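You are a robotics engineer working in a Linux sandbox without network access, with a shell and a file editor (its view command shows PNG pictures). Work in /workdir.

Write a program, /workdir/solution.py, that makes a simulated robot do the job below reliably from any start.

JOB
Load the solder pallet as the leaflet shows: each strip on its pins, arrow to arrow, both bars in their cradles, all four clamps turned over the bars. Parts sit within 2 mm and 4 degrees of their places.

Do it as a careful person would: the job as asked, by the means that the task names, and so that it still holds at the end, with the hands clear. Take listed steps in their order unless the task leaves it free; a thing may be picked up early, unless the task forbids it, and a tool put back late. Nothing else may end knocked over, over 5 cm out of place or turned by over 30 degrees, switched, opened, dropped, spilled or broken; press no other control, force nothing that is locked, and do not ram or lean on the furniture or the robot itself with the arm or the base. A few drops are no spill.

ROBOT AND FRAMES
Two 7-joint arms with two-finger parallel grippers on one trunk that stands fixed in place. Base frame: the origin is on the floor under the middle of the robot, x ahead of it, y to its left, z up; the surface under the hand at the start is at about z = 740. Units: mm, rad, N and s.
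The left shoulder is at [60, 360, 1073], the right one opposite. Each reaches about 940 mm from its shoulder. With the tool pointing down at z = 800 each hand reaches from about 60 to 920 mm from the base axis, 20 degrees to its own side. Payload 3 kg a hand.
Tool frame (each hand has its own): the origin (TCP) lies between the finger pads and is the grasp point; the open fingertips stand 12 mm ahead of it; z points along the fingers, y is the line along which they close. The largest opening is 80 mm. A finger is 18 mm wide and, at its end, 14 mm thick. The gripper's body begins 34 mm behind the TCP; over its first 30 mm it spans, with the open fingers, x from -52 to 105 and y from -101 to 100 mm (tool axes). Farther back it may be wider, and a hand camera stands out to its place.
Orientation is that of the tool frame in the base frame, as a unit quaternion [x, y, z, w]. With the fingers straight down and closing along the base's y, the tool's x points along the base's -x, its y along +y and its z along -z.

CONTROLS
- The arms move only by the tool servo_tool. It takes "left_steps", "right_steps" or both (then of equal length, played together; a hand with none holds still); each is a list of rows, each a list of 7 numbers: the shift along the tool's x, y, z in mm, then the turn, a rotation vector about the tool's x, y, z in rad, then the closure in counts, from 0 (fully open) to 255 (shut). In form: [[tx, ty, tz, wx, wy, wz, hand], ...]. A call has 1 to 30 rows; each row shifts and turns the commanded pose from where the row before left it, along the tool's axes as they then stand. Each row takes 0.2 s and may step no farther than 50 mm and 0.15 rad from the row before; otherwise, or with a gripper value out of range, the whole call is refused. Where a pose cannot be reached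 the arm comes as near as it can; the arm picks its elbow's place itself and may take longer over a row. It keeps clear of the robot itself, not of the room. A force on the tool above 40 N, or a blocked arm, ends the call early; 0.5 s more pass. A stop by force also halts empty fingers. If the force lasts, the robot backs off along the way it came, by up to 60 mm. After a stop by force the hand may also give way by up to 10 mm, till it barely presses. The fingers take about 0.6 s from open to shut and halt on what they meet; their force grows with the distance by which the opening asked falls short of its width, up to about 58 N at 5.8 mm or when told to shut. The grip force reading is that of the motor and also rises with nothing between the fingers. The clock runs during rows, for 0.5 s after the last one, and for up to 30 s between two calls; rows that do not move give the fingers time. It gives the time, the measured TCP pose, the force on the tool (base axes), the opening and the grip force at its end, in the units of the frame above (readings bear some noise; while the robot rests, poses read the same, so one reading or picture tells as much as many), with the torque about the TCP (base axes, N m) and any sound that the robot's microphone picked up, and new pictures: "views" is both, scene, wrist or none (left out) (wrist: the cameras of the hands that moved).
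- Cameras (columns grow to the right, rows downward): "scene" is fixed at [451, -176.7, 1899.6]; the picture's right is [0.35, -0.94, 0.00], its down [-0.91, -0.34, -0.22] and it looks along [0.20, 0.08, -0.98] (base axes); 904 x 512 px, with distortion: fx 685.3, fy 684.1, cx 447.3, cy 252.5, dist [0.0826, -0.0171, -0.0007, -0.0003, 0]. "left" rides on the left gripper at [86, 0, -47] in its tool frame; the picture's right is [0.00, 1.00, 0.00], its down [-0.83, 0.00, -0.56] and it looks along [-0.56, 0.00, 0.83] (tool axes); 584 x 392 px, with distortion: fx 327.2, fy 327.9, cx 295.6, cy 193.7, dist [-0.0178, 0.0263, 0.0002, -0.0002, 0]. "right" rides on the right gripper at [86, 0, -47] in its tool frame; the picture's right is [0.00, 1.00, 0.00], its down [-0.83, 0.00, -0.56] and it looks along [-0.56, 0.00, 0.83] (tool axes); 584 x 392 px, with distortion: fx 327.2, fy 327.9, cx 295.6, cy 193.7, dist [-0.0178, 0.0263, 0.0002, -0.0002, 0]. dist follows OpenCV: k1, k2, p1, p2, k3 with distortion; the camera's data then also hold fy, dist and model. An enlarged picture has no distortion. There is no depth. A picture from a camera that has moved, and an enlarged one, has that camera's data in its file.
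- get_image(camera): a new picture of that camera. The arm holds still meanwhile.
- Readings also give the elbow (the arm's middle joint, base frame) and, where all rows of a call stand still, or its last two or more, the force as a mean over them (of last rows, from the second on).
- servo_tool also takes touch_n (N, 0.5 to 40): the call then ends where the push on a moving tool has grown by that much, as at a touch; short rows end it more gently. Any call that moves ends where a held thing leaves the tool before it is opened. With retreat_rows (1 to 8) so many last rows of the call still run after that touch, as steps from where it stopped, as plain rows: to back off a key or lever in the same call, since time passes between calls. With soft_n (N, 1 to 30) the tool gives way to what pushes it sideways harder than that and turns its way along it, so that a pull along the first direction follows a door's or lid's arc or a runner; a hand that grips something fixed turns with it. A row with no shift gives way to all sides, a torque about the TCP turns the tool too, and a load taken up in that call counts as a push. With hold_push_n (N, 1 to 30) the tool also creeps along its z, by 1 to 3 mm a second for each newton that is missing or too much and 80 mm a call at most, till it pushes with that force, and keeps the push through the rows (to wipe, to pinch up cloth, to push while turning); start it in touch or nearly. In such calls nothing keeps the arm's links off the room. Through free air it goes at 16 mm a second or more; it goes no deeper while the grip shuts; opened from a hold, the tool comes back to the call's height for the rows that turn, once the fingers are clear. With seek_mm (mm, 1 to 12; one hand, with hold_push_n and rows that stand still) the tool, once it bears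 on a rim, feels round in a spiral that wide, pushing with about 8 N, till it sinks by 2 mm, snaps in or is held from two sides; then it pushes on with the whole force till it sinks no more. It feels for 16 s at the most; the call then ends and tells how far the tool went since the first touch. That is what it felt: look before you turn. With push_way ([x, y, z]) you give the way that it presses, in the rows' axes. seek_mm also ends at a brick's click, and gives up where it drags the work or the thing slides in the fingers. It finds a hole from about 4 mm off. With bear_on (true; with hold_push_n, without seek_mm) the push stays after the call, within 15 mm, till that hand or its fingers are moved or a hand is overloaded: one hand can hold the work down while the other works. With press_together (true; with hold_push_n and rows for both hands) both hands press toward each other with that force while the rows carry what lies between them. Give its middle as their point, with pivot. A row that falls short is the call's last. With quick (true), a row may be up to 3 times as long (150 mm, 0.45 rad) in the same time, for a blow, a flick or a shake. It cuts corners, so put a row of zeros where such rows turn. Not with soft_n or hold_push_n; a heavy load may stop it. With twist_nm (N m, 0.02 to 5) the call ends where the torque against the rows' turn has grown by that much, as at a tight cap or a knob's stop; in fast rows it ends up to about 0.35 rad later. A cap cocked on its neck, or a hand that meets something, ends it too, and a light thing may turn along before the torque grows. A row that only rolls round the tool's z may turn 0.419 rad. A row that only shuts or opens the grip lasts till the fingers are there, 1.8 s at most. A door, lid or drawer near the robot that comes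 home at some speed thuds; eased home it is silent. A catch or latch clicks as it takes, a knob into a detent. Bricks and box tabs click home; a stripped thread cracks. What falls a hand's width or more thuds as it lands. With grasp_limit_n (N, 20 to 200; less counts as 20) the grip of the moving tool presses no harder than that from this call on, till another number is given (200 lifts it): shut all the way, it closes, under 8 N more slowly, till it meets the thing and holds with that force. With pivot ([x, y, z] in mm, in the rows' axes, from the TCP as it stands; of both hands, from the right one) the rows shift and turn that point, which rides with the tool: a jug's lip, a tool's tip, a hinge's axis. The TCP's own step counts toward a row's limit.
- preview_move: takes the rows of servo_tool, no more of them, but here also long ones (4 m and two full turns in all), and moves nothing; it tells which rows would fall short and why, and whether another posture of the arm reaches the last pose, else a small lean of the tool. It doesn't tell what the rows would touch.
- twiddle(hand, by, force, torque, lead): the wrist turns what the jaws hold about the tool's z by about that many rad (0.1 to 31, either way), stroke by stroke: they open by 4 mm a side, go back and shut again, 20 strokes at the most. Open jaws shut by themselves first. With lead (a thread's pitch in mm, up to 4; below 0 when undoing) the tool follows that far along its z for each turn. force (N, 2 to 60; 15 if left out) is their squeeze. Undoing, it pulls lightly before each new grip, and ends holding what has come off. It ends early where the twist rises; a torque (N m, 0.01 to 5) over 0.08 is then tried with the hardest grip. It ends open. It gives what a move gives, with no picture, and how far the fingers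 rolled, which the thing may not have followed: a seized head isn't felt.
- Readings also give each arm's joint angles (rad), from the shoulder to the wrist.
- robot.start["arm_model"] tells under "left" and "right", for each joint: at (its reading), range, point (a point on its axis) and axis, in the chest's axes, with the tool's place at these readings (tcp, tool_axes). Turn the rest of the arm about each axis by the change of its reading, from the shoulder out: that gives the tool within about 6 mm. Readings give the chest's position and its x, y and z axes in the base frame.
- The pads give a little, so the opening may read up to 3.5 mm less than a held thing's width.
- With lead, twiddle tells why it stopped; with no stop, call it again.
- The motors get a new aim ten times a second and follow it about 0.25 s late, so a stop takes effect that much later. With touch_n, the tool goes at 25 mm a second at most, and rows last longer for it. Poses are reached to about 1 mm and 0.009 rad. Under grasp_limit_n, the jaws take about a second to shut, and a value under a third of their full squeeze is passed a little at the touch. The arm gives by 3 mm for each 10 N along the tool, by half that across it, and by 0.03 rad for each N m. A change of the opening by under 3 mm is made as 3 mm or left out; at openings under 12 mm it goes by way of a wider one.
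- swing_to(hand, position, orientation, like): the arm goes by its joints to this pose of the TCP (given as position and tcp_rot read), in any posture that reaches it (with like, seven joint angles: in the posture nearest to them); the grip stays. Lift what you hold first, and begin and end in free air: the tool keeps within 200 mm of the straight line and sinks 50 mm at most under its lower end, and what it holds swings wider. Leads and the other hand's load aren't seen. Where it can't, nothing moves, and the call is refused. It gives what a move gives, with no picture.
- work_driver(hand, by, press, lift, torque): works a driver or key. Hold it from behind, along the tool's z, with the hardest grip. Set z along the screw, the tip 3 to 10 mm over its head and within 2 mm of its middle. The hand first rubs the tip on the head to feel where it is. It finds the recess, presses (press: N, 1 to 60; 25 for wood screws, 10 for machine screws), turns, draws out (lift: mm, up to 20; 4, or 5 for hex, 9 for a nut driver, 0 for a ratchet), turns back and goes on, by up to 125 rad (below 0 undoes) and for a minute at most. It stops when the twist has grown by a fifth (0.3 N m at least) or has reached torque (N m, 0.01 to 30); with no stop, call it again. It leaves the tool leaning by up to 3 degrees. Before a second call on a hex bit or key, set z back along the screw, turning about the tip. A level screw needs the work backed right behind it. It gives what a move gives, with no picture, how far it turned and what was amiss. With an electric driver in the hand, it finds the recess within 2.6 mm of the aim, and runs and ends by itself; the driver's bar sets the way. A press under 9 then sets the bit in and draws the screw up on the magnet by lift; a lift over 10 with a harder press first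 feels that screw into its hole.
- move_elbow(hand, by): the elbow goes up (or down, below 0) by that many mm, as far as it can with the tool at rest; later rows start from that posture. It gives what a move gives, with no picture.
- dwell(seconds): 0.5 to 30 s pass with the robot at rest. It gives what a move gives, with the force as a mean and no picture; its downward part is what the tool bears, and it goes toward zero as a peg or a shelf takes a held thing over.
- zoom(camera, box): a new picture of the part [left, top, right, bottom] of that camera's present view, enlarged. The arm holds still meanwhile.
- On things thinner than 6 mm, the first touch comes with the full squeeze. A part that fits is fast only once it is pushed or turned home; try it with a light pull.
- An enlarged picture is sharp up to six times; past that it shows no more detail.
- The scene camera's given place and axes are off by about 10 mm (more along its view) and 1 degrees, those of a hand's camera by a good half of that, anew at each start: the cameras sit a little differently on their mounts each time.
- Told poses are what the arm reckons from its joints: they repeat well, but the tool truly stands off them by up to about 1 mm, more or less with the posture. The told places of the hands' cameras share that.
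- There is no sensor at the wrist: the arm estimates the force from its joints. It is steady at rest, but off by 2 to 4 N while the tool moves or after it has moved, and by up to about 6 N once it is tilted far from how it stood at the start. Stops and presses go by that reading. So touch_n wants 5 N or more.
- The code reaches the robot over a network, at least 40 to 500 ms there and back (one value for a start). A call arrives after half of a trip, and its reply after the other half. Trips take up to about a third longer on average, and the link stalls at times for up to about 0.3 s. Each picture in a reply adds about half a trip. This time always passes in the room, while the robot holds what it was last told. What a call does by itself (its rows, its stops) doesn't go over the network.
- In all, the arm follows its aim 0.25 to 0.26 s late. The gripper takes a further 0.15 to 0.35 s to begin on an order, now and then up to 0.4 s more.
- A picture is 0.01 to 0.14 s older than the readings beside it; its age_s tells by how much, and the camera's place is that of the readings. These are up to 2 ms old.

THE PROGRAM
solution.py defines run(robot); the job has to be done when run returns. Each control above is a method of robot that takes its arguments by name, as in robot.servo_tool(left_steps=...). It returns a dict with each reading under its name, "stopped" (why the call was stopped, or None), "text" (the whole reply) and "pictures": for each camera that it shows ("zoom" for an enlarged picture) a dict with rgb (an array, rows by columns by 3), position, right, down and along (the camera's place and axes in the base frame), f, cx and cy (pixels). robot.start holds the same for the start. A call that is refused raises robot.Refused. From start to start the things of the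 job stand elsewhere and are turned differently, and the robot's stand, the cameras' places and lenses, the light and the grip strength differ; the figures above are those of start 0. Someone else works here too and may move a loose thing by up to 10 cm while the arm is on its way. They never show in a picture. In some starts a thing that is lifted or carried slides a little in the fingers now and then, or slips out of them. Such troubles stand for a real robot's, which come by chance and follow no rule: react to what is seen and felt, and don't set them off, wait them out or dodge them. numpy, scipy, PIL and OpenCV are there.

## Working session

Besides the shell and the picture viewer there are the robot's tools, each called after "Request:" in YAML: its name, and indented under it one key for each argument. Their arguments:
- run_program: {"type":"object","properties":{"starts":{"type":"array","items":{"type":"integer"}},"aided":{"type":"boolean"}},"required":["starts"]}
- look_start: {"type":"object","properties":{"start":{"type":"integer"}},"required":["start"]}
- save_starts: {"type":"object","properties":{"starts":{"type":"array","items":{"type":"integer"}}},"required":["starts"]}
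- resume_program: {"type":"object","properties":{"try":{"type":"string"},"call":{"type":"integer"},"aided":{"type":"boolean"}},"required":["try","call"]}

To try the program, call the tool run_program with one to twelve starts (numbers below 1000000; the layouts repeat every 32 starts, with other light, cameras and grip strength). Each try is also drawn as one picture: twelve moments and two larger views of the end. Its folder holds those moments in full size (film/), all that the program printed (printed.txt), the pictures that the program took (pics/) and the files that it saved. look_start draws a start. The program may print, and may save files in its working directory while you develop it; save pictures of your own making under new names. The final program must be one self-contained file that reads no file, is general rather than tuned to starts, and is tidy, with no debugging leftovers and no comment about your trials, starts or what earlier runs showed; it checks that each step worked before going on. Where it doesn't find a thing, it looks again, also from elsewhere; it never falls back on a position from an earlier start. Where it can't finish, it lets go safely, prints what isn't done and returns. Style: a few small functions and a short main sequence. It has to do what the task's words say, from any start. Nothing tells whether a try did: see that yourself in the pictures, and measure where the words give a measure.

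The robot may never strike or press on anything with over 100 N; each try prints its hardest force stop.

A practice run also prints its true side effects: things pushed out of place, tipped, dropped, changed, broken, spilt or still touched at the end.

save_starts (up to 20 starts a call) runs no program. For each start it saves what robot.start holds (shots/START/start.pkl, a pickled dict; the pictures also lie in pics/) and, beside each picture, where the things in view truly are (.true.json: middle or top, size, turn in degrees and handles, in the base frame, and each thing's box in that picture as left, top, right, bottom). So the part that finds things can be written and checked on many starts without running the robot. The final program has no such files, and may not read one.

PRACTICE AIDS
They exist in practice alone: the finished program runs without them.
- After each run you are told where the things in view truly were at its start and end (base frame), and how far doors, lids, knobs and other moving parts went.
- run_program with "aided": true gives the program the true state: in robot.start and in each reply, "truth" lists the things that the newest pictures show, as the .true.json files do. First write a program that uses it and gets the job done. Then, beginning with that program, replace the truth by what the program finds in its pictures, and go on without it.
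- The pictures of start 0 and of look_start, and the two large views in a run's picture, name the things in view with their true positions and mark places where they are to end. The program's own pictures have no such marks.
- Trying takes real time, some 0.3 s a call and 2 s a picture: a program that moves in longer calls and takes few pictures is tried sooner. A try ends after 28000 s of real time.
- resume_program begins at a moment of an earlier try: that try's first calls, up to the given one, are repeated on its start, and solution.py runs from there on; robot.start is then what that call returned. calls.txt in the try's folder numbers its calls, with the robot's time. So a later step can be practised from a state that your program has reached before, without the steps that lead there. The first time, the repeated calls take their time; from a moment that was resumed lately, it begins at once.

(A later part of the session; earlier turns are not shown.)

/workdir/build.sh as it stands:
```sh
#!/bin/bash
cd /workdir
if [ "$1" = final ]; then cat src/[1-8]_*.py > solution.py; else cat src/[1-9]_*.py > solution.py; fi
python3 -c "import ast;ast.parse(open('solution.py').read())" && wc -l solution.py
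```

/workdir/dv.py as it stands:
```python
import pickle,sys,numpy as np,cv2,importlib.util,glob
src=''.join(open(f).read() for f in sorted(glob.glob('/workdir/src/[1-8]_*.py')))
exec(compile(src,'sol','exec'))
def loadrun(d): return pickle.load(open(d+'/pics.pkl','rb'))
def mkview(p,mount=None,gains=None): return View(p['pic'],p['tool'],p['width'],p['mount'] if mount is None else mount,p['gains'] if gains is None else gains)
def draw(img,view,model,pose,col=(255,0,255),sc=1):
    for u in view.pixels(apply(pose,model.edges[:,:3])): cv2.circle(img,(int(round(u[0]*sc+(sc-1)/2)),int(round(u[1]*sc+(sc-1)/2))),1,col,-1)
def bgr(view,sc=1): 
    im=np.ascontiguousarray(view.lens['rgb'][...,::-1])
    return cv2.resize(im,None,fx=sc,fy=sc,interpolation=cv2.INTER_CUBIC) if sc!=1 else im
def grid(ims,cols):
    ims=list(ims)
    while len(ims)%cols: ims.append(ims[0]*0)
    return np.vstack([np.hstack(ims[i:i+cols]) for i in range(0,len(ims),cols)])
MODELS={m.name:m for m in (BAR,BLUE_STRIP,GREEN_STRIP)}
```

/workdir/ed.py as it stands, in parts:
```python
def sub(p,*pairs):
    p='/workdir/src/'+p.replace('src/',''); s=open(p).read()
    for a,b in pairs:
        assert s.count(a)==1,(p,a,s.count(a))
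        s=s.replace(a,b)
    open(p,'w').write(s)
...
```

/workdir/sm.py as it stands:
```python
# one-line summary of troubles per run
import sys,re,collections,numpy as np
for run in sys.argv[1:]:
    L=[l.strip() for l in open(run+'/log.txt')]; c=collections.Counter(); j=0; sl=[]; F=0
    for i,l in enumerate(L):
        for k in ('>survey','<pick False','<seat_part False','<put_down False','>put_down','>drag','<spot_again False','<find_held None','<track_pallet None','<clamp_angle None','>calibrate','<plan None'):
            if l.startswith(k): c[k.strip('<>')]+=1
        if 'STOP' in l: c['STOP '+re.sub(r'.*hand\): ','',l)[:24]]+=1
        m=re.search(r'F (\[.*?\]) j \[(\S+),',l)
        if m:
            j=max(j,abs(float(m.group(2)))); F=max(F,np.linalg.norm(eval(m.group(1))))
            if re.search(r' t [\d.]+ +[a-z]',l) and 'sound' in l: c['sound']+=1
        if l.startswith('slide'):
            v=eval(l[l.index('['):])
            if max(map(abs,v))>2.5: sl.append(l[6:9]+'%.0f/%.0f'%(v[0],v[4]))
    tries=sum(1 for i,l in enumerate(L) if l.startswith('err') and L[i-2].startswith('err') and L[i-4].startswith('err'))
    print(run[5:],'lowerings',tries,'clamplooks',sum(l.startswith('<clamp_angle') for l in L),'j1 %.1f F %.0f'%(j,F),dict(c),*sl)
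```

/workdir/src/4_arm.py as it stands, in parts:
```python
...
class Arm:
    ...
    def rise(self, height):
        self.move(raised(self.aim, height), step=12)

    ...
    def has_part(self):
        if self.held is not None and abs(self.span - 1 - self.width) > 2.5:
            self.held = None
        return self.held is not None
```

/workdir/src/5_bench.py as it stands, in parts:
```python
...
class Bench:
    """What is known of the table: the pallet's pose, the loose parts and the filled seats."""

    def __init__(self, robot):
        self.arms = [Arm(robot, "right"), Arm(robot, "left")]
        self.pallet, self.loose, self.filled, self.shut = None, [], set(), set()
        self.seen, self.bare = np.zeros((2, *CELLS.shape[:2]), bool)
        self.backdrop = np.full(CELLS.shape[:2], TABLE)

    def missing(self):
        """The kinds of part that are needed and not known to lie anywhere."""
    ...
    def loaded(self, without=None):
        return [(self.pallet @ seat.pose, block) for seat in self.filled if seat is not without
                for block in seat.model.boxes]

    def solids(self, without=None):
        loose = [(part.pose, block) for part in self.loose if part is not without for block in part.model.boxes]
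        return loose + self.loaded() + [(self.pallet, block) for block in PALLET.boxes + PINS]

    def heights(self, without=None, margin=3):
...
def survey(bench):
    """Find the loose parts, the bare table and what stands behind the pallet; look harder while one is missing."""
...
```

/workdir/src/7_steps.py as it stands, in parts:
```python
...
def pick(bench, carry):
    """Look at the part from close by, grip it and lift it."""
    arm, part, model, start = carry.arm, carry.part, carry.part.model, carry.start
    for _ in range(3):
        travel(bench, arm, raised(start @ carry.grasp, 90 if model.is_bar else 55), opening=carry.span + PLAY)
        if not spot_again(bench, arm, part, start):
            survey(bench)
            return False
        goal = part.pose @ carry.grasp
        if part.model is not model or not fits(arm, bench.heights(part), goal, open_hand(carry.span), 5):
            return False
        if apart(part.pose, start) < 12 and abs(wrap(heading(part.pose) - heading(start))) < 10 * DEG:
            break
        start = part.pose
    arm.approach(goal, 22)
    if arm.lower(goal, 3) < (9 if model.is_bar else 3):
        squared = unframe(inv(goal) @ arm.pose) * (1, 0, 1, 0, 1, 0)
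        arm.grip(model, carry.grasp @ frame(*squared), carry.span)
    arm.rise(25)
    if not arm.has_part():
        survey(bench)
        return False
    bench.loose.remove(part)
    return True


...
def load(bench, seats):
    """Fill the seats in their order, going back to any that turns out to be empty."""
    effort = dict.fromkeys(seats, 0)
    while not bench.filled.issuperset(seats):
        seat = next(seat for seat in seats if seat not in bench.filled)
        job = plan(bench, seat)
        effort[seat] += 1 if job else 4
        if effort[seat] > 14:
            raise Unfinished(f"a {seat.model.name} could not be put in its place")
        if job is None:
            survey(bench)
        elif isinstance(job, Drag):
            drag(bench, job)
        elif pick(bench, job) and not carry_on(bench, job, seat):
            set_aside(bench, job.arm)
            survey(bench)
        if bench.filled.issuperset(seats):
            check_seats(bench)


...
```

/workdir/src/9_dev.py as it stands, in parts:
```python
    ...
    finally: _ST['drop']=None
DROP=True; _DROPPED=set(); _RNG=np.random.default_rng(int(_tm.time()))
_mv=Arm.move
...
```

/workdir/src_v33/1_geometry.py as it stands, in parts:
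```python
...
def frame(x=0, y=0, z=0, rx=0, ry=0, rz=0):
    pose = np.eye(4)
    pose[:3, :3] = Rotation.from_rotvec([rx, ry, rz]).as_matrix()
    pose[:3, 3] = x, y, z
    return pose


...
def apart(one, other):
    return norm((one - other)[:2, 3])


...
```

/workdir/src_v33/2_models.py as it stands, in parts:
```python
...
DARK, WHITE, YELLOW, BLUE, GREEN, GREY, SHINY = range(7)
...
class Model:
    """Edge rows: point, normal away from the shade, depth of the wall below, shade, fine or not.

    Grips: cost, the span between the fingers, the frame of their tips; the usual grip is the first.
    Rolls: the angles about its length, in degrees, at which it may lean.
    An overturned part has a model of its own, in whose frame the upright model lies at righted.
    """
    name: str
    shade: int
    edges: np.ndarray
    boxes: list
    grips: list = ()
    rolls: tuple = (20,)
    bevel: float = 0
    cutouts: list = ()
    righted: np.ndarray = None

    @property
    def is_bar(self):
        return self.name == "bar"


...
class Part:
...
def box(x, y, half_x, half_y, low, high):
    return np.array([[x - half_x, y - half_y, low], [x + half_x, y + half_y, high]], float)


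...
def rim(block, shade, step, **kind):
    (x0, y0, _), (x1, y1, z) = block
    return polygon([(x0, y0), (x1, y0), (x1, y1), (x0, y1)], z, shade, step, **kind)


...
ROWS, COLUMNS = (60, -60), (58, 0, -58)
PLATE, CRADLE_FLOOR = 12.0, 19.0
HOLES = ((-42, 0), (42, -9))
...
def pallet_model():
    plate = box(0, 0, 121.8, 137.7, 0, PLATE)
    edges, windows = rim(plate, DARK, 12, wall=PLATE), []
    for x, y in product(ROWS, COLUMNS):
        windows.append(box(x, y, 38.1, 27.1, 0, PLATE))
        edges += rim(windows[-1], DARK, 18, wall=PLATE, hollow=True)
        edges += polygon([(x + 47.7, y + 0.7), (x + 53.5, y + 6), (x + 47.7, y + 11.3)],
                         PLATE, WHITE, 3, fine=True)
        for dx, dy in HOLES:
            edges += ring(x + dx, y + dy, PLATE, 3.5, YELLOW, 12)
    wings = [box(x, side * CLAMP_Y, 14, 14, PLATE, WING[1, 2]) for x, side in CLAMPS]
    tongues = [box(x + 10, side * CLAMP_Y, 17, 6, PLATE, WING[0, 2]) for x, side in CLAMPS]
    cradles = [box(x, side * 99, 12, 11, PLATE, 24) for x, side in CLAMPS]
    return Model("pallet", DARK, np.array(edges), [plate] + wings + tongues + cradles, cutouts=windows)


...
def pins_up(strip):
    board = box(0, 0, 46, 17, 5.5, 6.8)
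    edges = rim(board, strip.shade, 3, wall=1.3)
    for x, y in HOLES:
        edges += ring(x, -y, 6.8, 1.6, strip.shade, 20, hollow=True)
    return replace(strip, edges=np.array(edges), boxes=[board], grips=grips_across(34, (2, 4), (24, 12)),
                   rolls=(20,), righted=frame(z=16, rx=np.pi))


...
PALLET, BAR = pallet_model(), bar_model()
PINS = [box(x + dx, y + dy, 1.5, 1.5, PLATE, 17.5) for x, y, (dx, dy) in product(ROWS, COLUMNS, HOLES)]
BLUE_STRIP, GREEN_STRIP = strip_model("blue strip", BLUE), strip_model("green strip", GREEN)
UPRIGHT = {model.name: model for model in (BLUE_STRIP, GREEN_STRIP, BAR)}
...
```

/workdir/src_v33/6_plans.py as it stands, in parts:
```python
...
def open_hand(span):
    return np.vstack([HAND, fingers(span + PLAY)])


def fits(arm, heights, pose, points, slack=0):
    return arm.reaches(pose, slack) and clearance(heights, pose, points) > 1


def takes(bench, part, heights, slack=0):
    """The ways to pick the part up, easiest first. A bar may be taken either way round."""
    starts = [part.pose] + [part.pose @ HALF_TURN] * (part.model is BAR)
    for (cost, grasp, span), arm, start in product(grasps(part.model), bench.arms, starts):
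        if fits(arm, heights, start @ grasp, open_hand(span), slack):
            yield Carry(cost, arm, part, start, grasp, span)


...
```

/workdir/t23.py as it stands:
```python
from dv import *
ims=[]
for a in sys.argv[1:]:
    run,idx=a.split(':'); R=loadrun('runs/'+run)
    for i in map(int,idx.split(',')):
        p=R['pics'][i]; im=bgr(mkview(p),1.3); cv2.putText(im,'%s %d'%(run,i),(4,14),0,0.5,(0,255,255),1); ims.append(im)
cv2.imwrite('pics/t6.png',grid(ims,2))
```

```bash
cd /workdir && n=$(grep -n "DROP green" runs/036_start152/log.txt | tail -1 | cut -d: -f1); sed -n "$((n-3)),$((n+1))p" runs/036_start152/log.txt | cut -c1-90; cat mkresume.py; python3 mkresume.py runs/036_start152 01234; sed -i "s/^DROP=True/DROP=False/" src/9_dev.py; ./build.sh; grep -c . runs/036_start152/calls.txt
```

```text
    .357 r [635.3 -162.5 790.4 h6.4 t5.2] w 33.60 F [-1.0, 1.8, -0.7] j [0.1, 0.7, 0.2, 1.
    .358 r [635.0 -162.7 804.9 h6.4 t5.2] w 0.00 F [-1.0, 0.2, -2.2] j [0.1, 0.6, 0.2, 1.9
    .359 r [635.0 -162.7 804.8 h6.4 t5.2] w 0.00 F [-0.9, 0.2, -2.1] j [0.1, 0.6, 0.2, 1.9
    DROP green strip [-80.7 -43.3 64.7 h6.8 t5.2]
    pic 112
import pickle,sys,re
s=open('src/9_dev.py').read(); v=None
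if len(sys.argv)>1:
    R=pickle.load(open('runs/%s/pics.pkl'%sys.argv[1],'rb')); v={'filled':[int(c) for c in sys.argv[2]]}
    for p in R['pics']:
        if p['table'] is not None: v[p['hand']]=[[float(x) for x in p[k]] for k in ('mount','gains','table')]
open('src/9_dev.py','w').write(re.sub(r'^RESUME=.*','RESUME=%r'%v,s,flags=re.M))
1561 solution.py
594Traceback (most recent call last):
  File "/workdir/mkresume.py", line 4, in <module>
    R=pickle.load(open('runs/%s/pics.pkl'%sys.argv[1],'rb')); v={'filled':[int(c) for c in sys.argv[2]]}
                  ~~~~^^^^^^^^^^^^^^^^^^^^^^^^^^^^^^^^^^^^^
FileNotFoundError: [Errno 2] No such file or directory: 'runs/runs/036_start152/pics.pkl'
```

```bash
cd /workdir && python3 mkresume.py 036_start152 01234 && ./build.sh && grep "^RESUME\|^DROP\|^FORCE\|^CAP" solution.py | cut -c1-80
```

```text
1561 solution.py
CAP=1100; _LOG=open('log.txt','w'); _PICS=[]; _DEPTH=[0]; _ST={}
DROP=False; _DROPPED=set(); _RNG=np.random.default_rng(int(_tm.time()))
RESUME={'filled': [0, 1, 2, 3, 4], 'right': [[2.7108131323048767, -7.86900242141
FORCE=None
```

Request:
resume_program:
  try: "036_start152"
  call: 359

```text
start 152: the program ran to its end; ended at 1059 s after 91 calls; force stops 0; side effects: none; picture: runs/037_start152/film.png
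truly, at the start (base frame, mm): green socket strip middle [657.0, 125.0, 748.0], turned 4.0 degrees; green socket strip middle [759.0, -433.0, 748.0], turned -40.0 degrees; green socket strip middle [574.0, 59.0, 748.0], turned 92.0 degrees; blue socket strip middle [684.0, -308.0, 748.0], turned 77.0 degrees; blue socket strip middle [789.0, 95.0, 748.0], turned -64.0 degrees; blue socket strip middle [868.0, -469.0, 748.0], turned -7.0 degrees; hold-down bar middle [725.0, 286.0, 749.0], turned 126.0 degrees; hold-down bar middle [602.0, -419.0, 749.0], turned 31.0 degrees; front right turn clamp middle [658.0, -239.0, 774.0], turned to 0.0 degrees (shut 0.0, open 90.0); front left turn clamp middle [658.0, -1.0, 774.0], turned to 0.0 degrees (shut 0.0, open 90.0); black solder pallet middle [715.0, -120.0, 752.0], turned -90.0 degrees; back right turn clamp middle [778.0, -239.0, 774.0], turned to 0.0 degrees (shut 0.0, open 90.0); back left turn clamp middle [778.0, -1.0, 774.0], turned to 0.0 degrees (shut 0.0, open 90.0)
truly, at the end (base frame, mm): green socket strip middle [656.0, -61.0, 751.0], turned -90.0 degrees; green socket strip middle [655.0, -120.0, 751.0], turned -90.0 degrees; green socket strip middle [655.0, -178.0, 751.0], turned -90.0 degrees; blue socket strip middle [775.0, -62.0, 751.0], turned -90.0 degrees; blue socket strip middle [775.0, -120.0, 751.0], turned -90.0 degrees; blue socket strip middle [775.0, -178.0, 751.0], turned -90.0 degrees; hold-down bar middle [655.0, -119.0, 769.0], turned 90.0 degrees; hold-down bar middle [775.0, -120.0, 769.0], turned 90.0 degrees; front right turn clamp middle [657.0, -238.0, 774.0], turned to 0.0 degrees (shut 0.0, open 90.0)
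truly, parts that move: front right turn clamp turns from 0 (shut) to 90 (open) degrees: 0 at the start, 0 to 0 on the way, 0 at the end; front left turn clamp turns from 0 (shut) to 90 (open) degrees: 0 at the start, 0 to 0 on the way, 0 at the end; back right turn clamp turns from 0 (shut) to 90 (open) degrees: 0 at the start, 0 to 0 on the way, 0 at the end; back left turn clamp turns from 0 (shut) to 90 (open) degrees: 0 at the start, 0 to 0 on the way, 0 at the end
Stopped: dev
Not done: a clamp is not turned over its bar; a clamp is not turned over its bar; a clamp is not turned over its bar; a clamp is not turned over its bar
```

```bash
cd /workdir && python3 mkresume.py && sed -i "s/^DROP=False/DROP=True/" src/9_dev.py && ./build.sh
```

```text
1561 solution.py
```

Request:
run_program:
  starts: [161,163,165,167,170,172]

```text
start 161: the program ran to its end; ended at 1174 s after 472 calls; force stops 0; side effects: none; picture: runs/038_start161/film.png
truly, at the start (base frame, mm): green socket strip middle [715.0, 46.0, 748.0], turned 6.0 degrees; green socket strip middle [855.0, -499.0, 748.0], turned -137.0 degrees; green socket strip middle [714.0, 220.0, 748.0], turned 13.0 degrees; blue socket strip middle [628.0, -349.0, 748.0], turned -90.0 degrees; blue socket strip middle [486.0, -122.0, 748.0], turned -27.0 degrees; blue socket strip middle [496.0, -324.0, 748.0], turned 14.0 degrees; hold-down bar middle [597.0, 116.0, 749.0], turned -65.0 degrees; hold-down bar middle [658.0, -536.0, 749.0], turned 116.0 degrees; front right turn clamp middle [608.0, -289.0, 774.0], turned to 0.0 degrees (shut 0.0, open 90.0); front left turn clamp middle [608.0, -51.0, 774.0], turned to 0.0 degrees (shut 0.0, open 90.0); black solder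 pallet middle [665.0, -170.0, 752.0], turned -90.0 degrees; back right turn clamp middle [728.0, -289.0, 774.0], turned to 0.0 degrees (shut 0.0, open 90.0); back left turn clamp middle [728.0, -51.0, 774.0], turned to 0.0 degrees (shut 0.0, open 90.0); leaflet middle [909.0, -168.0, 873.0], turned -89.0 degrees
truly, at the end (base frame, mm): green socket strip middle [607.0, -110.0, 751.0], turned -91.0 degrees; green socket strip middle [605.0, -226.0, 751.0], turned -91.0 degrees; green socket strip middle [605.0, -168.0, 751.0], turned -91.0 degrees; blue socket strip middle [725.0, -228.0, 751.0], turned -91.0 degrees; blue socket strip middle [727.0, -112.0, 751.0], turned -91.0 degrees; blue socket strip middle [725.0, -170.0, 751.0], turned -91.0 degrees; hold-down bar middle [726.0, -170.0, 769.0], turned -91.0 degrees; hold-down bar middle [606.0, -168.0, 769.0], turned 89.0 degrees; front right turn clamp middle [603.0, -284.0, 774.0], turned to 90.0 degrees (shut 0.0, open 90.0)
truly, parts that move: front right turn clamp turns from 0 (shut) to 90 (open) degrees: 0 at the start, 0 to 90 on the way, 90 at the end; front left turn clamp turns from 0 (shut) to 90 (open) degrees: 0 at the start, 0 to 90 on the way, 90 at the end; back right turn clamp turns from 0 (shut) to 90 (open) degrees: 0 at the start, 0 to 90 on the way, 90 at the end; back left turn clamp turns from 0 (shut) to 90 (open) degrees: 0 at the start, 0 to 90 on the way, 90 at the end
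The pallet is loaded and clamped.

start 163: the program ran to its end; ended at 1731 s after 598 calls; force stops 0; side effects: none; picture: runs/038_start163/film.png
truly, at the start (base frame, mm): green socket strip middle [679.0, 164.0, 748.0], turned -136.0 degrees; green socket strip middle [782.0, -275.0, 748.0], turned 149.0 degrees; green socket strip middle [677.0, 342.0, 748.0], turned 119.0 degrees; blue socket strip middle [638.0, -297.0, 748.0], turned 95.0 degrees; blue socket strip middle [810.0, 169.0, 748.0], turned -65.0 degrees; hold-down bar middle [805.0, 367.0, 749.0], turned -99.0 degrees; hold-down bar middle [870.0, -491.0, 749.0], turned 115.0 degrees; front left turn clamp middle [708.0, 49.0, 774.0], turned to 0.0 degrees (shut 0.0, open 90.0); front right turn clamp middle [708.0, -189.0, 774.0], turned to 0.0 degrees (shut 0.0, open 90.0); black solder pallet middle [765.0, -70.0, 752.0], turned -90.0 degrees; back left turn clamp middle [828.0, 49.0, 774.0], turned to 0.0 degrees (shut 0.0, open 90.0); back right turn clamp middle [828.0, -189.0, 774.0], turned to 0.0 degrees (shut 0.0, open 90.0)
truly, at the end (base frame, mm): green socket strip middle [703.0, -10.0, 751.0], turned -90.0 degrees; green socket strip middle [702.0, -68.0, 751.0], turned -90.0 degrees; green socket strip middle [702.0, -126.0, 751.0], turned -90.0 degrees; blue socket strip middle [822.0, -11.0, 751.0], turned -90.0 degrees; blue socket strip middle [822.0, -127.0, 751.0], turned -90.0 degrees; blue socket strip middle [822.0, -69.0, 751.0], turned -90.0 degrees; hold-down bar middle [703.0, -68.0, 769.0], turned -90.0 degrees; hold-down bar middle [822.0, -69.0, 769.0], turned -90.0 degrees
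truly, parts that move: front left turn clamp turns from 0 (shut) to 90 (open) degrees: 0 at the start, 0 to 88.4 on the way, 88.4 at the end; front right turn clamp turns from 0 (shut) to 90 (open) degrees: 0 at the start, 0 to 90 on the way, 90 at the end; back left turn clamp turns from 0 (shut) to 90 (open) degrees: 0 at the start, 0 to 90 on the way, 90 at the end; back right turn clamp turns from 0 (shut) to 90 (open) degrees: 0 at the start, 0 to 90 on the way, 90 at the end
The pallet is loaded and clamped.

start 165: the program ran to its end; ended at 1401 s after 542 calls; force stops 0; side effects: none; picture: runs/038_start165/film.png
truly, at the start (base frame, mm): green socket strip middle [666.0, 51.0, 748.0], turned 97.0 degrees; green socket strip middle [796.0, -349.0, 748.0], turned -87.0 degrees; green socket strip middle [797.0, 242.0, 748.0], turned 101.0 degrees; blue socket strip middle [791.0, -469.0, 748.0], turned 4.0 degrees; blue socket strip middle [823.0, 73.0, 748.0], turned -117.0 degrees; blue socket strip middle [496.0, -209.0, 748.0], turned 6.0 degrees; hold-down bar middle [570.0, 160.0, 749.0], turned -169.0 degrees; hold-down bar middle [584.0, -426.0, 749.0], turned 135.0 degrees; front left turn clamp middle [608.0, -51.0, 774.0], turned to 0.0 degrees (shut 0.0, open 90.0); front right turn clamp middle [608.0, -289.0, 774.0], turned to 0.0 degrees (shut 0.0, open 90.0); black solder pallet middle [665.0, -170.0, 752.0], turned -90.0 degrees; back left turn clamp middle [728.0, -51.0, 774.0], turned to 0.0 degrees (shut 0.0, open 90.0); back right turn clamp middle [728.0, -289.0, 774.0], turned to 0.0 degrees (shut 0.0, open 90.0); leaflet middle [981.0, -199.0, 873.0], turned -85.0 degrees
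truly, at the end (base frame, mm): green socket strip middle [605.0, -113.0, 751.0], turned -90.0 degrees; green socket strip middle [606.0, -228.0, 751.0], turned -90.0 degrees; green socket strip middle [606.0, -170.0, 751.0], turned -90.0 degrees; blue socket strip middle [726.0, -170.0, 751.0], turned -89.0 degrees; blue socket strip middle [726.0, -228.0, 751.0], turned -90.0 degrees; blue socket strip middle [726.0, -112.0, 751.0], turned -90.0 degrees; hold-down bar middle [606.0, -171.0, 769.0], turned -90.0 degrees; hold-down bar middle [726.0, -170.0, 769.0], turned 90.0 degrees; front right turn clamp middle [606.0, -287.0, 774.0], turned to 90.0 degrees (shut 0.0, open 90.0)
truly, parts that move: front left turn clamp turns from 0 (shut) to 90 (open) degrees: 0 at the start, 0 to 90 on the way, 90 at the end; front right turn clamp turns from 0 (shut) to 90 (open) degrees: 0 at the start, 0 to 90 on the way, 90 at the end; back left turn clamp turns from 0 (shut) to 90 (open) degrees: 0 at the start, 0 to 90 on the way, 90 at the end; back right turn clamp turns from 0 (shut) to 90 (open) degrees: 0 at the start, 0 to 90 on the way, 90 at the end
The pallet is loaded and clamped.

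start 167: the program ran to its end; ended at 1557 s after 541 calls; force stops 0; side effects: none; picture: runs/038_start167/film.png
truly, at the start (base frame, mm): green socket strip middle [556.0, 60.0, 748.0], turned -22.0 degrees; green socket strip middle [563.0, -409.0, 748.0], turned -3.0 degrees; green socket strip middle [693.0, 25.0, 748.0], turned 119.0 degrees; blue socket strip middle [762.0, -412.0, 748.0], turned -47.0 degrees; blue socket strip middle [818.0, 85.0, 748.0], turned 109.0 degrees; blue socket strip middle [643.0, -411.0, 748.0], turned -146.0 degrees; hold-down bar middle [675.0, 190.0, 749.0], turned 19.0 degrees; hold-down bar middle [792.0, -517.0, 749.0], turned 4.0 degrees; front right turn clamp middle [658.0, -289.0, 774.0], turned to 0.0 degrees (shut 0.0, open 90.0); front left turn clamp middle [658.0, -51.0, 774.0], turned to 0.0 degrees (shut 0.0, open 90.0); black solder pallet middle [715.0, -170.0, 752.0], turned -90.0 degrees; back right turn clamp middle [778.0, -289.0, 774.0], turned to 0.0 degrees (shut 0.0, open 90.0); back left turn clamp middle [778.0, -51.0, 774.0], turned to 0.0 degrees (shut 0.0, open 90.0)
truly, at the end (base frame, mm): green socket strip middle [653.0, -168.0, 751.0], turned -90.0 degrees; green socket strip middle [653.0, -226.0, 751.0], turned -90.0 degrees; green socket strip middle [654.0, -110.0, 751.0], turned -90.0 degrees; blue socket strip middle [774.0, -110.0, 751.0], turned -90.0 degrees; blue socket strip middle [773.0, -226.0, 751.0], turned -90.0 degrees; blue socket strip middle [774.0, -169.0, 751.0], turned -91.0 degrees; hold-down bar middle [653.0, -168.0, 769.0], turned 90.0 degrees; hold-down bar middle [773.0, -169.0, 769.0], turned 90.0 degrees; front right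 turn clamp middle [653.0, -285.0, 774.0], turned to 90.0 degrees (shut 0.0, open 90.0)
truly, parts that move: front right turn clamp turns from 0 (shut) to 90 (open) degrees: 0 at the start, 0 to 90 on the way, 90 at the end; front left turn clamp turns from 0 (shut) to 90 (open) degrees: 0 at the start, 0 to 90 on the way, 90 at the end; back right turn clamp turns from 0 (shut) to 90 (open) degrees: 0 at the start, 0 to 90 on the way, 90 at the end; back left turn clamp turns from 0 (shut) to 90 (open) degrees: 0 at the start, 0 to 90 on the way, 90 at the end
The pallet is loaded and clamped.

start 170: the program ran to its end; ended at 1850 s after 722 calls; force stops 1, the hardest at 40 N; side effects: none; picture: runs/038_start170/film.png
truly, at the start (base frame, mm): green socket strip middle [542.0, -72.0, 748.0], turned -24.0 degrees; green socket strip middle [651.0, -651.0, 748.0], turned 46.0 degrees; green socket strip middle [695.0, 49.0, 748.0], turned -39.0 degrees; blue socket strip middle [590.0, -412.0, 748.0], turned -131.0 degrees; blue socket strip middle [548.0, 65.0, 748.0], turned -94.0 degrees; blue socket strip middle [773.0, -356.0, 748.0], turned 106.0 degrees; hold-down bar middle [771.0, 137.0, 749.0], turned 175.0 degrees; hold-down bar middle [794.0, -511.0, 749.0], turned -10.0 degrees; front right turn clamp middle [658.0, -289.0, 774.0], turned to 0.0 degrees (shut 0.0, open 90.0); front left turn clamp middle [658.0, -51.0, 774.0], turned to 0.0 degrees (shut 0.0, open 90.0); black solder pallet middle [715.0, -170.0, 752.0], turned -90.0 degrees; back right turn clamp middle [778.0, -289.0, 774.0], turned to 0.0 degrees (shut 0.0, open 90.0); back left turn clamp middle [778.0, -51.0, 774.0], turned to 0.0 degrees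 (shut 0.0, open 90.0)
truly, at the end (base frame, mm): green socket strip middle [652.0, -112.0, 751.0], turned -90.0 degrees; green socket strip middle [652.0, -228.0, 751.0], turned -90.0 degrees; green socket strip middle [653.0, -171.0, 751.0], turned -90.0 degrees; blue socket strip middle [772.0, -229.0, 751.0], turned -90.0 degrees; blue socket strip middle [772.0, -113.0, 751.0], turned -90.0 degrees; blue socket strip middle [772.0, -171.0, 751.0], turned -90.0 degrees; hold-down bar middle [653.0, -170.0, 769.0], turned -90.0 degrees; hold-down bar middle [772.0, -171.0, 769.0], turned 90.0 degrees; front right turn clamp middle [652.0, -287.0, 774.0], turned to 90.0 degrees (shut 0.0, open 90.0)
truly, parts that move: front right turn clamp turns from 0 (shut) to 90 (open) degrees: 0 at the start, 0 to 90 on the way, 90 at the end; front left turn clamp turns from 0 (shut) to 90 (open) degrees: 0 at the start, 0 to 90 on the way, 90 at the end; back right turn clamp turns from 0 (shut) to 90 (open) degrees: 0 at the start, 0 to 90 on the way, 90 at the end; back left turn clamp turns from 0 (shut) to 90 (open) degrees: 0 at the start, 0 to 90 on the way, 90 at the end
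The pallet is loaded and clamped.

start 172: the program ran to its end; ended at 1154 s after 401 calls; force stops 0; side effects: none; picture: runs/038_start172/film.png
truly, at the start (base frame, mm): green socket strip middle [538.0, -97.0, 748.0], turned -161.0 degrees; green socket strip middle [801.0, -587.0, 748.0], turned 31.0 degrees; green socket strip middle [703.0, -45.0, 748.0], turned 93.0 degrees; blue socket strip middle [530.0, -326.0, 748.0], turned -77.0 degrees; blue socket strip middle [827.0, 20.0, 748.0], turned 37.0 degrees; blue socket strip middle [609.0, -545.0, 748.0], turned 61.0 degrees; hold-down bar middle [698.0, 204.0, 749.0], turned 69.0 degrees; hold-down bar middle [721.0, -415.0, 749.0], turned -11.0 degrees; front right turn clamp middle [658.0, -339.0, 774.0], turned to 0.0 degrees (shut 0.0, open 90.0); front left turn clamp middle [658.0, -101.0, 774.0], turned to 0.0 degrees (shut 0.0, open 90.0); black solder pallet middle [715.0, -220.0, 752.0], turned -90.0 degrees; back right turn clamp middle [778.0, -339.0, 774.0], turned to 0.0 degrees (shut 0.0, open 90.0); back left turn clamp middle [778.0, -101.0, 774.0], turned to 0.0 degrees (shut 0.0, open 90.0)
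truly, at the end (base frame, mm): green socket strip middle [534.0, -98.0, 748.0], turned -162.0 degrees; green socket strip middle [657.0, -161.0, 751.0], turned -90.0 degrees; green socket strip middle [578.0, -84.0, 750.0], turned 179.0 degrees; blue socket strip middle [777.0, -162.0, 751.0], turned -90.0 degrees; blue socket strip middle [776.0, -278.0, 751.0], turned -90.0 degrees; blue socket strip middle [776.0, -220.0, 751.0], turned -90.0 degrees; hold-down bar middle [698.0, 204.0, 749.0], turned 69.0 degrees; hold-down bar middle [664.0, -407.0, 749.0], turned -11.0 degrees; front right turn clamp middle [658.0, -339.0, 774.0], turned to 0.0 degrees (shut 0.0, open 90.0)
truly, parts that move: front right turn clamp turns from 0 (shut) to 90 (open) degrees: 0 at the start, 0 to 0 on the way, 0 at the end; front left turn clamp turns from 0 (shut) to 90 (open) degrees: 0 at the start, 0 to 0 on the way, 0 at the end; back right turn clamp turns from 0 (shut) to 90 (open) degrees: 0 at the start, 0 to 0 on the way, 0 at the end; back left turn clamp turns from 0 (shut) to 90 (open) degrees: 0 at the start, 0 to 0 on the way, 0 at the end
Stopped: a green strip could not be put in its place
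Not done: a green strip is not in its place; a green strip is not in its place; a bar is not in its place; a bar is not in its place; a clamp is not turned over its bar; a clamp is not turned over its bar; a clamp is not turned over its bar; a clamp is not turned over its bar
```

```bash
cd /workdir; python3 sm.py runs/038_* | cut -c1-330; n=$(grep -n "DROP green" runs/038_start172/log.txt | tail -1 | cut -d: -f1); tail -n +$n runs/038_start172/log.txt | grep -v '^ *\.[0-9]* .* t [0-9.]* $\|^ *err\|^ *fit \|is_seated\|search_pallet\|track_pallet\|check_seats\|sweep' | cut -c1-220 | awk '/pic [0-9]+$/{printf "%s ",$2;next}{print}' | head -30
```

```text
038_start161 lowerings 8 clamplooks 8 j1 0.7 F 6 {'calibrate': 2, 'survey': 9, 'seat_part False': 8, 'pick False': 1, 'STOP the held thing left the ': 1} gre-1/-0
038_start163 lowerings 11 clamplooks 8 j1 0.6 F 7 {'calibrate': 2, 'survey': 10, 'seat_part False': 8, 'STOP the held thing left the ': 1, 'put_down': 2, 'STOP the force on the tool ch': 1, 'pick False': 2} bar-3/-0 bar0/0
038_start165 lowerings 8 clamplooks 8 j1 0.8 F 8 {'calibrate': 2, 'survey': 10, 'seat_part False': 8, 'put_down': 3, 'pick False': 1} gre6/-0 gre-7/0
038_start167 lowerings 8 clamplooks 8 j1 0.9 F 8 {'calibrate': 2, 'survey': 10, 'seat_part False': 8, 'STOP the force on the tool ch': 1, 'pick False': 1, 'put_down': 2} bar-2/-0
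038_start170 lowerings 12 clamplooks 8 j1 0.9 F 12 {'calibrate': 2, 'survey': 14, 'spot_again False': 1, 'pick False': 3, 'seat_part False': 9, 'STOP the force on the tool pa': 1, 'STOP the held thing left the ': 2, 'plan None': 1, 'put_down': 1, 'STOP the force on the tool ch': 1} bar0/-0 bar-0/-0 bar4/-0
038_start172 lowerings 4 clamplooks 0 j1 0.9 F 5 {'calibrate': 2, 'survey': 11, 'seat_part False': 4, 'put_down': 1, 'pick False': 6, 'plan None': 2, 'STOP the force on the tool ch': 4}
    DROP green strip [-169.5 109.0 64.6 h81.6 t0.1]
65   <seat_part False 0.1s
  >set_aside  right
  <set_aside None 0.0s
  >survey 
66 67 68 69 70 71 72       noted bar[664.4 -408.3 740.3 h169.4 t0.0] bar[697.2 202.9 740.3 h68.9 t0.0] green strip[801.5 -588.8 740.3 h121.4 t0.0] missing green strip
73     noted green stripOVER[571.7 -85.6 741.7 h93.0 t6.2] green strip[534.7 -98.6 739.7 h-72.2 t0.1] missing
  <survey None 39.4s
  <plan Carry(right green strip[801.5 -588.8 740.3 h121.4 t0.0] [0.0 0.0 22.6 h0.0 t0.0] w22 c0.0 None) 0.0s
  >pick  Carry(right green strip[801.5 -588.8 740.3 h121.4 t0.0] [0.0 0.0 22.6 h0.0 t0.0] w22 c0.0 None)
74     <spot_again True 0.7s
  <pick True 0.7s
  >seat_part  right green strip[-60.0 58.0 2.8 h0.0 t0.0]
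75     <find_held [653.3 -165.2 766.2 h0.3 t0.3] 0.3s
    slide green strip [0.07, -0.4, 0.26, -0.04, -0.17, 0.14]
    >ease
    <ease True
76     <find_held [655.2 -162.8 743.0 h0.3 t0.2] 0.3s
    slide green strip [-0.1, 0.03, 0.22, -0.06, -0.17, -0.14]
  <seat_part True 0.8s
77   <plan Carry(right green strip[534.7 -98.6 739.7 h-72.2 t0.1] [0.0 0.0 25.2 h0.0 t0.0] w22 c10.0 None) 0.0s
  >pick  Carry(right green strip[534.7 -98.6 739.7 h-72.2 t0.1] [0.0 0.0 25.2 h0.0 t0.0] w22 c10.0 None)
78     <spot_again True 5.0s
  <pick False 5.1s
  <plan None 0.2s
  >survey 
79 80 81 82 83 84 85       noted bar[697.5 203.7 740.3 h68.9 t0.0] bar[664.6 -408.3 740.3 h169.4 t0.0] missing green strip
86     noted green stripOVER[571.9 -85.5 741.9 h92.9 t6.3] green strip[534.8 -98.6 739.7 h-72.1 t0.1] missing
  <survey None 34.2s
  <plan Carry(right green strip[534.8 -98.6 739.7 h-72.1 t0.1] [0.0 0.0 25.2 h0.0 t0.0] w22 c10.0 None) 0.0s
```

```bash
cd /workdir && grep -n "STOP" runs/038_start170/log.txt | cut -c1-250; n=$(grep -n "STOP.*40\|STOP.*above\|STOP.*blocked" runs/038_start170/log.txt | head -1 | cut -d: -f1); sed -n "$((n-14)),$((n+8))p" runs/038_start170/log.txt | cut -c1-200
```

```text
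935:    .364 r [563.8 -290.2 768.1 h28.6 t19.6] w 20.40 F [-1.1, -1.5, 2.8] j [0.4, 0.5, -0.3, 2.3, -0.9, 0.2, 0.6] t 936.10 STOP stopped in row 1 (right hand): the force on the tool passed its limit at 40 N (the readings are from after the
1034:    .387 r [829.6 -518.0 782.8 h170.2 t0.5] w 0.00 F [-0.1, -0.5, 2.3] j [-0.5, 1.3, 0.5, 0.9, -0.6, 1.1, -3.0] t 977.60 STOP stopped in row 4 (right hand): the held thing left the tool; the commanded pose is now the measured one
1333:    .514 r [775.0 -206.2 777.6 h90.2 t0.4] w 13.50 F [-2.8, -0.5, 4.6] j [0.1, 1.0, 0.1, 1.4, -0.2, 0.8, -1.3] t 1371.30 STOP stopped in row 10 (right hand): the force on the tool changed by as much as was asked; the commanded pose now 
1477:    .584 r [697.5 26.2 824.7 h-29.0 t7.2] w 0.00 F [-0.3, -0.3, 2.7] j [0.7, 1.0, -0.1, 1.2, 0.0, 1.0, 1.1] t 1558.40 STOP stopped in row 4 (right hand): the held thing left the tool; the commanded pose is now the measured one
    .356 l [379.7 429.5 1048.8 h-0.1 t0.4] w 80.10 F [0.1, -2.8, 0.9] j [-0.1, -0.7, -0.1, 2.8, -0.1, 1.1, -0.2] t 916.70 
    .357 l [380.1 429.9 1050.2 h-0.1 t0.1] w 80.10 F [1.6, -0.8, 2.1] j [-0.1, -0.7, -0.1, 2.8, -0.1, 1.1, -0.1] t 917.60 
    .358 r [589.8 -288.5 845.8 h7.6 t19.9] w 79.80 F [-0.5, -1.2, 1.9] j [0.0, 0.5, 0.1, 2.0, -0.0, 1.0, 0.0] t 921.40 
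    pic 119
    noted green strip[569.0 -296.7 745.7 h28.8 t19.1] missing
  <survey None 36.7s
  <plan Carry(right green strip[569.0 -296.7 745.7 h28.8 t19.1] [0.0 0.0 22.6 h0.0 t0.0] w22 c0.0 None) 0.0s
  >pick  Carry(right green strip[569.0 -296.7 745.7 h28.8 t19.1] [0.0 0.0 22.6 h0.0 t0.0] w22 c0.0 None)
    .360 r [565.3 -291.3 822.0 h28.5 t19.1] w 29.70 F [0.4, -1.6, 2.8] j [0.3, 0.3, -0.2, 2.4, -0.8, 0.3, 0.4] t 927.70 
      pic 120
    <spot_again True 2.7s
    .362 r [564.0 -291.5 789.8 h29.0 t19.2] w 29.70 F [-0.6, -1.8, 3.0] j [0.3, 0.4, -0.2, 2.4, -0.9, 0.3, 0.5] t 932.50 
    err [0.42, -0.31, 0.07, -0.25, 0.13, -0.22]
    .363 r [563.8 -290.3 767.9 h28.6 t19.6] w 29.70 F [-1.9, -1.1, 7.6] j [0.4, 0.5, -0.3, 2.3, -0.9, 0.2, 0.6] t 935.10 
    .364 r [563.8 -290.2 768.1 h28.6 t19.6] w 20.40 F [-1.1, -1.5, 2.8] j [0.4, 0.5, -0.3, 2.3, -0.9, 0.2, 0.6] t 936.10 STOP stopped in row 1 (right hand): the force on the tool passed its limit at 4
    .365 r [563.7 -290.0 793.2 h28.6 t19.6] w 20.40 F [-0.6, -1.4, 2.4] j [0.3, 0.4, -0.2, 2.4, -0.9, 0.3, 0.5] t 937.50 
  <pick True 2.7s
  >seat_part  right green strip[-60.0 -58.0 2.8 h0.0 t0.0]
    .366 r [654.7 -228.3 790.9 h0.3 t0.3] w 20.40 F [0.0, -0.6, 1.9] j [0.1, 0.6, 0.2, 2.0, -0.2, 0.6, 0.3] t 940.50 
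    pic 121
      fit green strip [654.8 -228.7 768.2 h0.5 t0.4] 1.00 1.00 44 1629
      fit green strip [654.8 -228.7 768.2 h0.5 t0.5] 0.94 1.00 43 1593
      fit green strip [659.6 -228.7 767.3 h0.3 t0.7] 0.65 0.45 18 487
```

```bash
cd /workdir; n=$(grep -n "pic 86$" runs/038_start172/log.txt | cut -d: -f1); tail -n +$n runs/038_start172/log.txt | grep -v '^ *err\|^ *fit \|is_seated\|search_pallet\|track_pallet\|check_seats\|sweep' | sed 's/ j \[.*\] t [0-9.]*//' | awk '/>survey/{s=1} /<survey/{s=0} !s||/noted/' | cut -c1-170 | awk '/pic [0-9]+$/{printf "%s ",$2;next}{print}' | head -44; python3 t23.py 038_start172:73,78
```

```text
86     noted green stripOVER[571.9 -85.5 741.9 h92.9 t6.3] green strip[534.8 -98.6 739.7 h-72.1 t0.1] missing
  <survey None 34.2s
  <plan Carry(right green strip[534.8 -98.6 739.7 h-72.1 t0.1] [0.0 0.0 25.2 h0.0 t0.0] w22 c10.0 None) 0.0s
  >pick  Carry(right green strip[534.8 -98.6 739.7 h-72.1 t0.1] [0.0 0.0 25.2 h0.0 t0.0] w22 c10.0 None)
    .276 r [534.3 -99.7 819.6 h-72.3 t0.4] w 29.70 F [-2.6, -1.6, 0.9] 
87     <spot_again True 5.8s
  <pick False 5.8s
  <plan None 0.2s
      noted bar[697.2 203.3 740.3 h68.9 t0.0] bar[663.5 -408.6 740.3 h169.4 t0.0] missing green strip
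    noted green stripOVER[571.6 -85.7 742.0 h93.0 t6.1] green strip[534.6 -98.8 739.8 h-72.1 t0.2] missing
  <survey None 35.2s
  <plan Carry(right green strip[534.6 -98.8 739.8 h-72.1 t0.2] [0.0 0.0 25.2 h0.0 t0.0] w22 c10.0 None) 0.0s
  >pick  Carry(right green strip[534.6 -98.8 739.8 h-72.1 t0.2] [0.0 0.0 25.2 h0.0 t0.0] w22 c10.0 None)
    .298 r [533.8 -98.3 821.0 h-72.0 t0.2] w 29.70 F [-3.0, -0.9, 1.5] 
96     <spot_again True 5.8s
    .300 r [534.4 -98.7 786.8 h-72.0 t0.4] w 29.70 F [-0.2, 0.4, -0.5] 
    .301 r [535.1 -98.2 771.6 h-72.0 t0.1] w 29.70 F [-1.9, -2.4, 2.0] STOP stopped in row 10 (right hand): the force on the tool changed by as much as was asked; the com
    .302 r [535.3 -98.2 796.0 h-72.0 t0.1] w 29.70 F [-1.3, -2.5, -1.0] 
        noted bar[664.4 -408.5 740.3 h169.4 t0.0] bar[697.4 202.9 740.3 h68.9 t0.0] missing green strip
      noted green stripOVER[572.8 -85.6 741.8 h91.8 t5.9] green strip[534.6 -98.8 739.8 h-72.1 t0.1] missing
    <survey None 37.1s
  <pick False 42.9s
  <plan Carry(right green strip[534.6 -98.8 739.8 h-72.1 t0.1] [0.0 0.0 25.2 h0.0 t0.0] w22 c10.0 None) 0.0s
  >pick  Carry(right green strip[534.6 -98.8 739.8 h-72.1 t0.1] [0.0 0.0 25.2 h0.0 t0.0] w22 c10.0 None)
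    .323 r [535.4 -98.9 819.9 h-72.3 t0.2] w 29.70 F [-1.1, 0.7, 0.0] 
105     <spot_again True 4.4s
    .325 r [533.8 -98.3 787.3 h-72.2 t0.2] w 29.70 F [-2.9, -2.2, 0.1] 
    .326 r [535.1 -97.9 771.0 h-72.3 t0.7] w 29.70 F [-2.3, -1.9, 2.2] STOP stopped in row 10 (right hand): the force on the tool changed by as much as was asked; the com
    .327 r [534.7 -98.0 794.8 h-72.3 t0.6] w 29.70 F [-1.8, -0.8, -0.9] 
        noted bar[663.6 -408.6 740.3 h169.4 t0.0] bar[697.1 202.9 740.3 h68.9 t0.0] missing green strip
      noted green stripOVER[573.9 -85.0 741.5 h90.7 t5.5] green strip[534.2 -98.7 740.3 h-72.0 t0.0] missing
    <survey None 29.3s
  <pick False 33.7s
  <plan Carry(right green strip[534.2 -98.7 740.3 h-72.0 t0.0] [0.0 0.0 25.2 h0.0 t0.0] w22 c10.0 None) 0.0s
  >pick  Carry(right green strip[534.2 -98.7 740.3 h-72.0 t0.0] [0.0 0.0 25.2 h0.0 t0.0] w22 c10.0 None)
    .348 r [534.6 -99.2 821.1 h-71.9 t0.3] w 29.70 F [-0.3, -0.5, -0.4] 
114     <spot_again True 2.1s
    .350 r [534.0 -98.7 787.2 h-71.9 t0.2] w 29.70 F [-0.7, -1.7, 0.0] 
    .351 r [533.8 -97.4 771.0 h-72.0 t0.2] w 29.70 F [-1.6, -0.5, 1.9] STOP stopped in row 10 (right hand): the force on the tool changed by as much as was asked; the com
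    .352 r [533.9 -97.3 795.9 h-72.0 t0.2] w 29.70 F [-0.9, -0.9, 1.1] 
        noted bar[697.6 203.7 740.3 h68.9 t0.0] bar[664.5 -408.5 740.3 h169.4 t0.0] missing green strip
      noted green stripOVER[574.3 -84.5 741.7 h89.6 t9.0] green strip[533.9 -98.7 740.3 h-72.0 t0.0] missing
    <survey None 27.8s
  <pick False 30.0s
```

View /workdir/pics/t6.png

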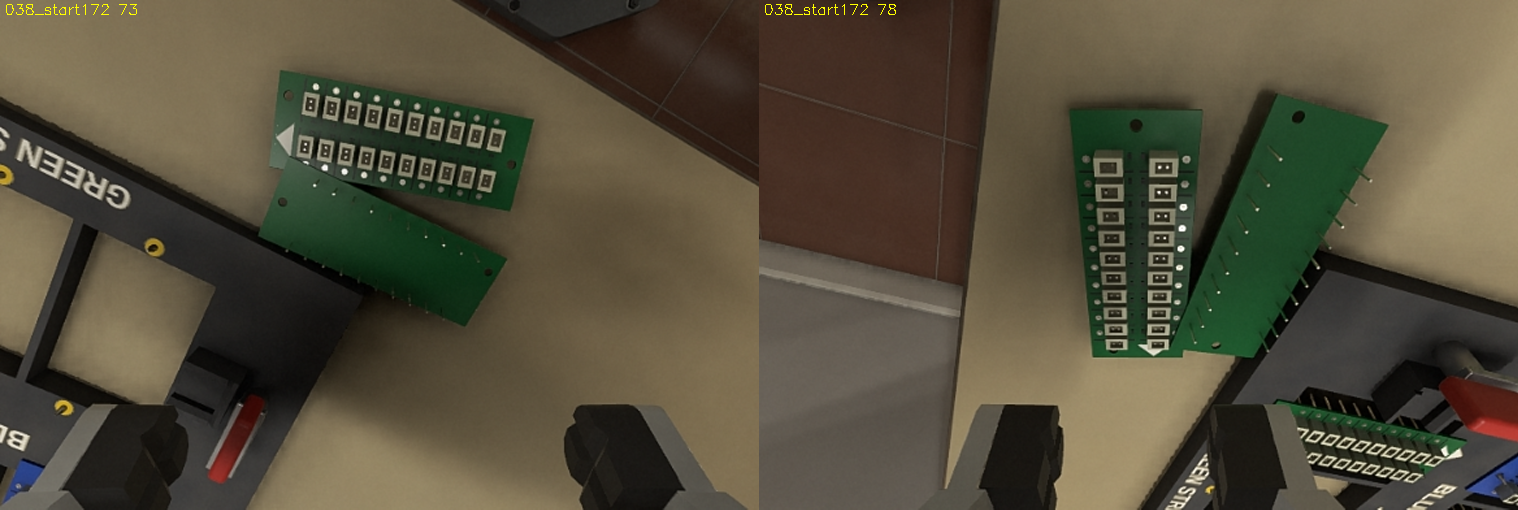

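```bash
cd /workdir && python3 - <<'E'
from ed import sub
sub('src/2_models.py',('''    Rolls: the angles about its length, in degrees, at which it may lean.
''','''    Rolls: the angles about its length, in degrees, at which it may lean.
    Pins: boxes that are in the fingers' way but hide nothing from the camera.
'''),('''    cutouts: list = ()
''','''    cutouts: list = ()
    pins: list = ()
'''),('''    edges, windows = rim(plate, DARK, 12, wall=PLATE), []
''','''    edges, windows, pins = rim(plate, DARK, 12, wall=PLATE), [], []
'''),('''YELLOW, 12)
''','''YELLOW, 12)
            pins.append(box(x + dx, y + dy, 1.5, 1.5, PLATE, 17.5))
'''),("cutouts=windows)","cutouts=windows, pins=pins)"),
('''rolls=(20,), righted=frame(z=16, rx=np.pi))''','''rolls=(20,), pins=[box(0, 0, 34, 14, 6.8, 16)], righted=frame(z=16, rx=np.pi))'''),
('''PINS = [box(x + dx, y + dy, 1.5, 1.5, PLATE, 17.5) for x, y, (dx, dy) in product(ROWS, COLUMNS, HOLES)]
''',''))
sub('src/5_bench.py',('''        loose = [(part.pose, block) for part in self.loose if part is not without for block in part.model.boxes]
        return loose + self.loaded() + [(self.pallet, block) for block in PALLET.boxes + PINS]
''','''        return self.loaded() + [(part.pose, block) for part in [Part(PALLET, self.pallet), *self.loose]
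                                if part is not without for block in chain(part.model.boxes, part.model.pins)]
'''),('''    """What is known of the table: the pallet's pose, the loose parts and the filled seats."""
''','''    """What is known of the table: the pallet's pose, the loose parts, the filled seats and the shut clamps.

    Snags are the tool poses at which a grip has failed since a part was last lifted.
    """
'''),('''        self.seen, self.bare =''','''        self.snags = []
        self.seen, self.bare ='''))
sub('src/6_plans.py',('''        if fits(arm, heights, start @ grasp, open_hand(span), slack):
            yield''','''        pose = start @ grasp
        snagged = any(apart(pose, snag) < 8 and abs(pose[:3, 1] @ snag[:3, 1]) > 0.9 for snag in bench.snags)
        if not snagged and fits(arm, heights, pose, open_hand(span), slack):
            yield'''))
sub('src/7_steps.py',('''    arm.rise(25)
    if not arm.has_part():
        survey(bench)
        return False
''','''    bench.snags = [] if arm.has_part() else bench.snags + [goal]
    arm.rise(25)
    if not arm.has_part():
        survey(bench)
        return False
'''),('''        if job is None:
            survey(bench)
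''','''        if job is None:
            bench.snags = []
            survey(bench)
'''))
E
grep -n "PINS" src/*.py *.py | grep -v solution; n=$(grep -n "DROP green" runs/038_start172/log.txt | tail -1 | cut -d: -f1); sed -n "$((n-1))p" runs/038_start172/log.txt | cut -c1-60; python3 mkresume.py 038_start172 012; sed -i "s/^DROP=True/DROP=False/" src/9_dev.py; ./build.sh
```

```text
    .215 r [544.6 -112.3 804.9 h81.7 t0.1] w 0.00 F [-1.2, -
1571 solution.py
```

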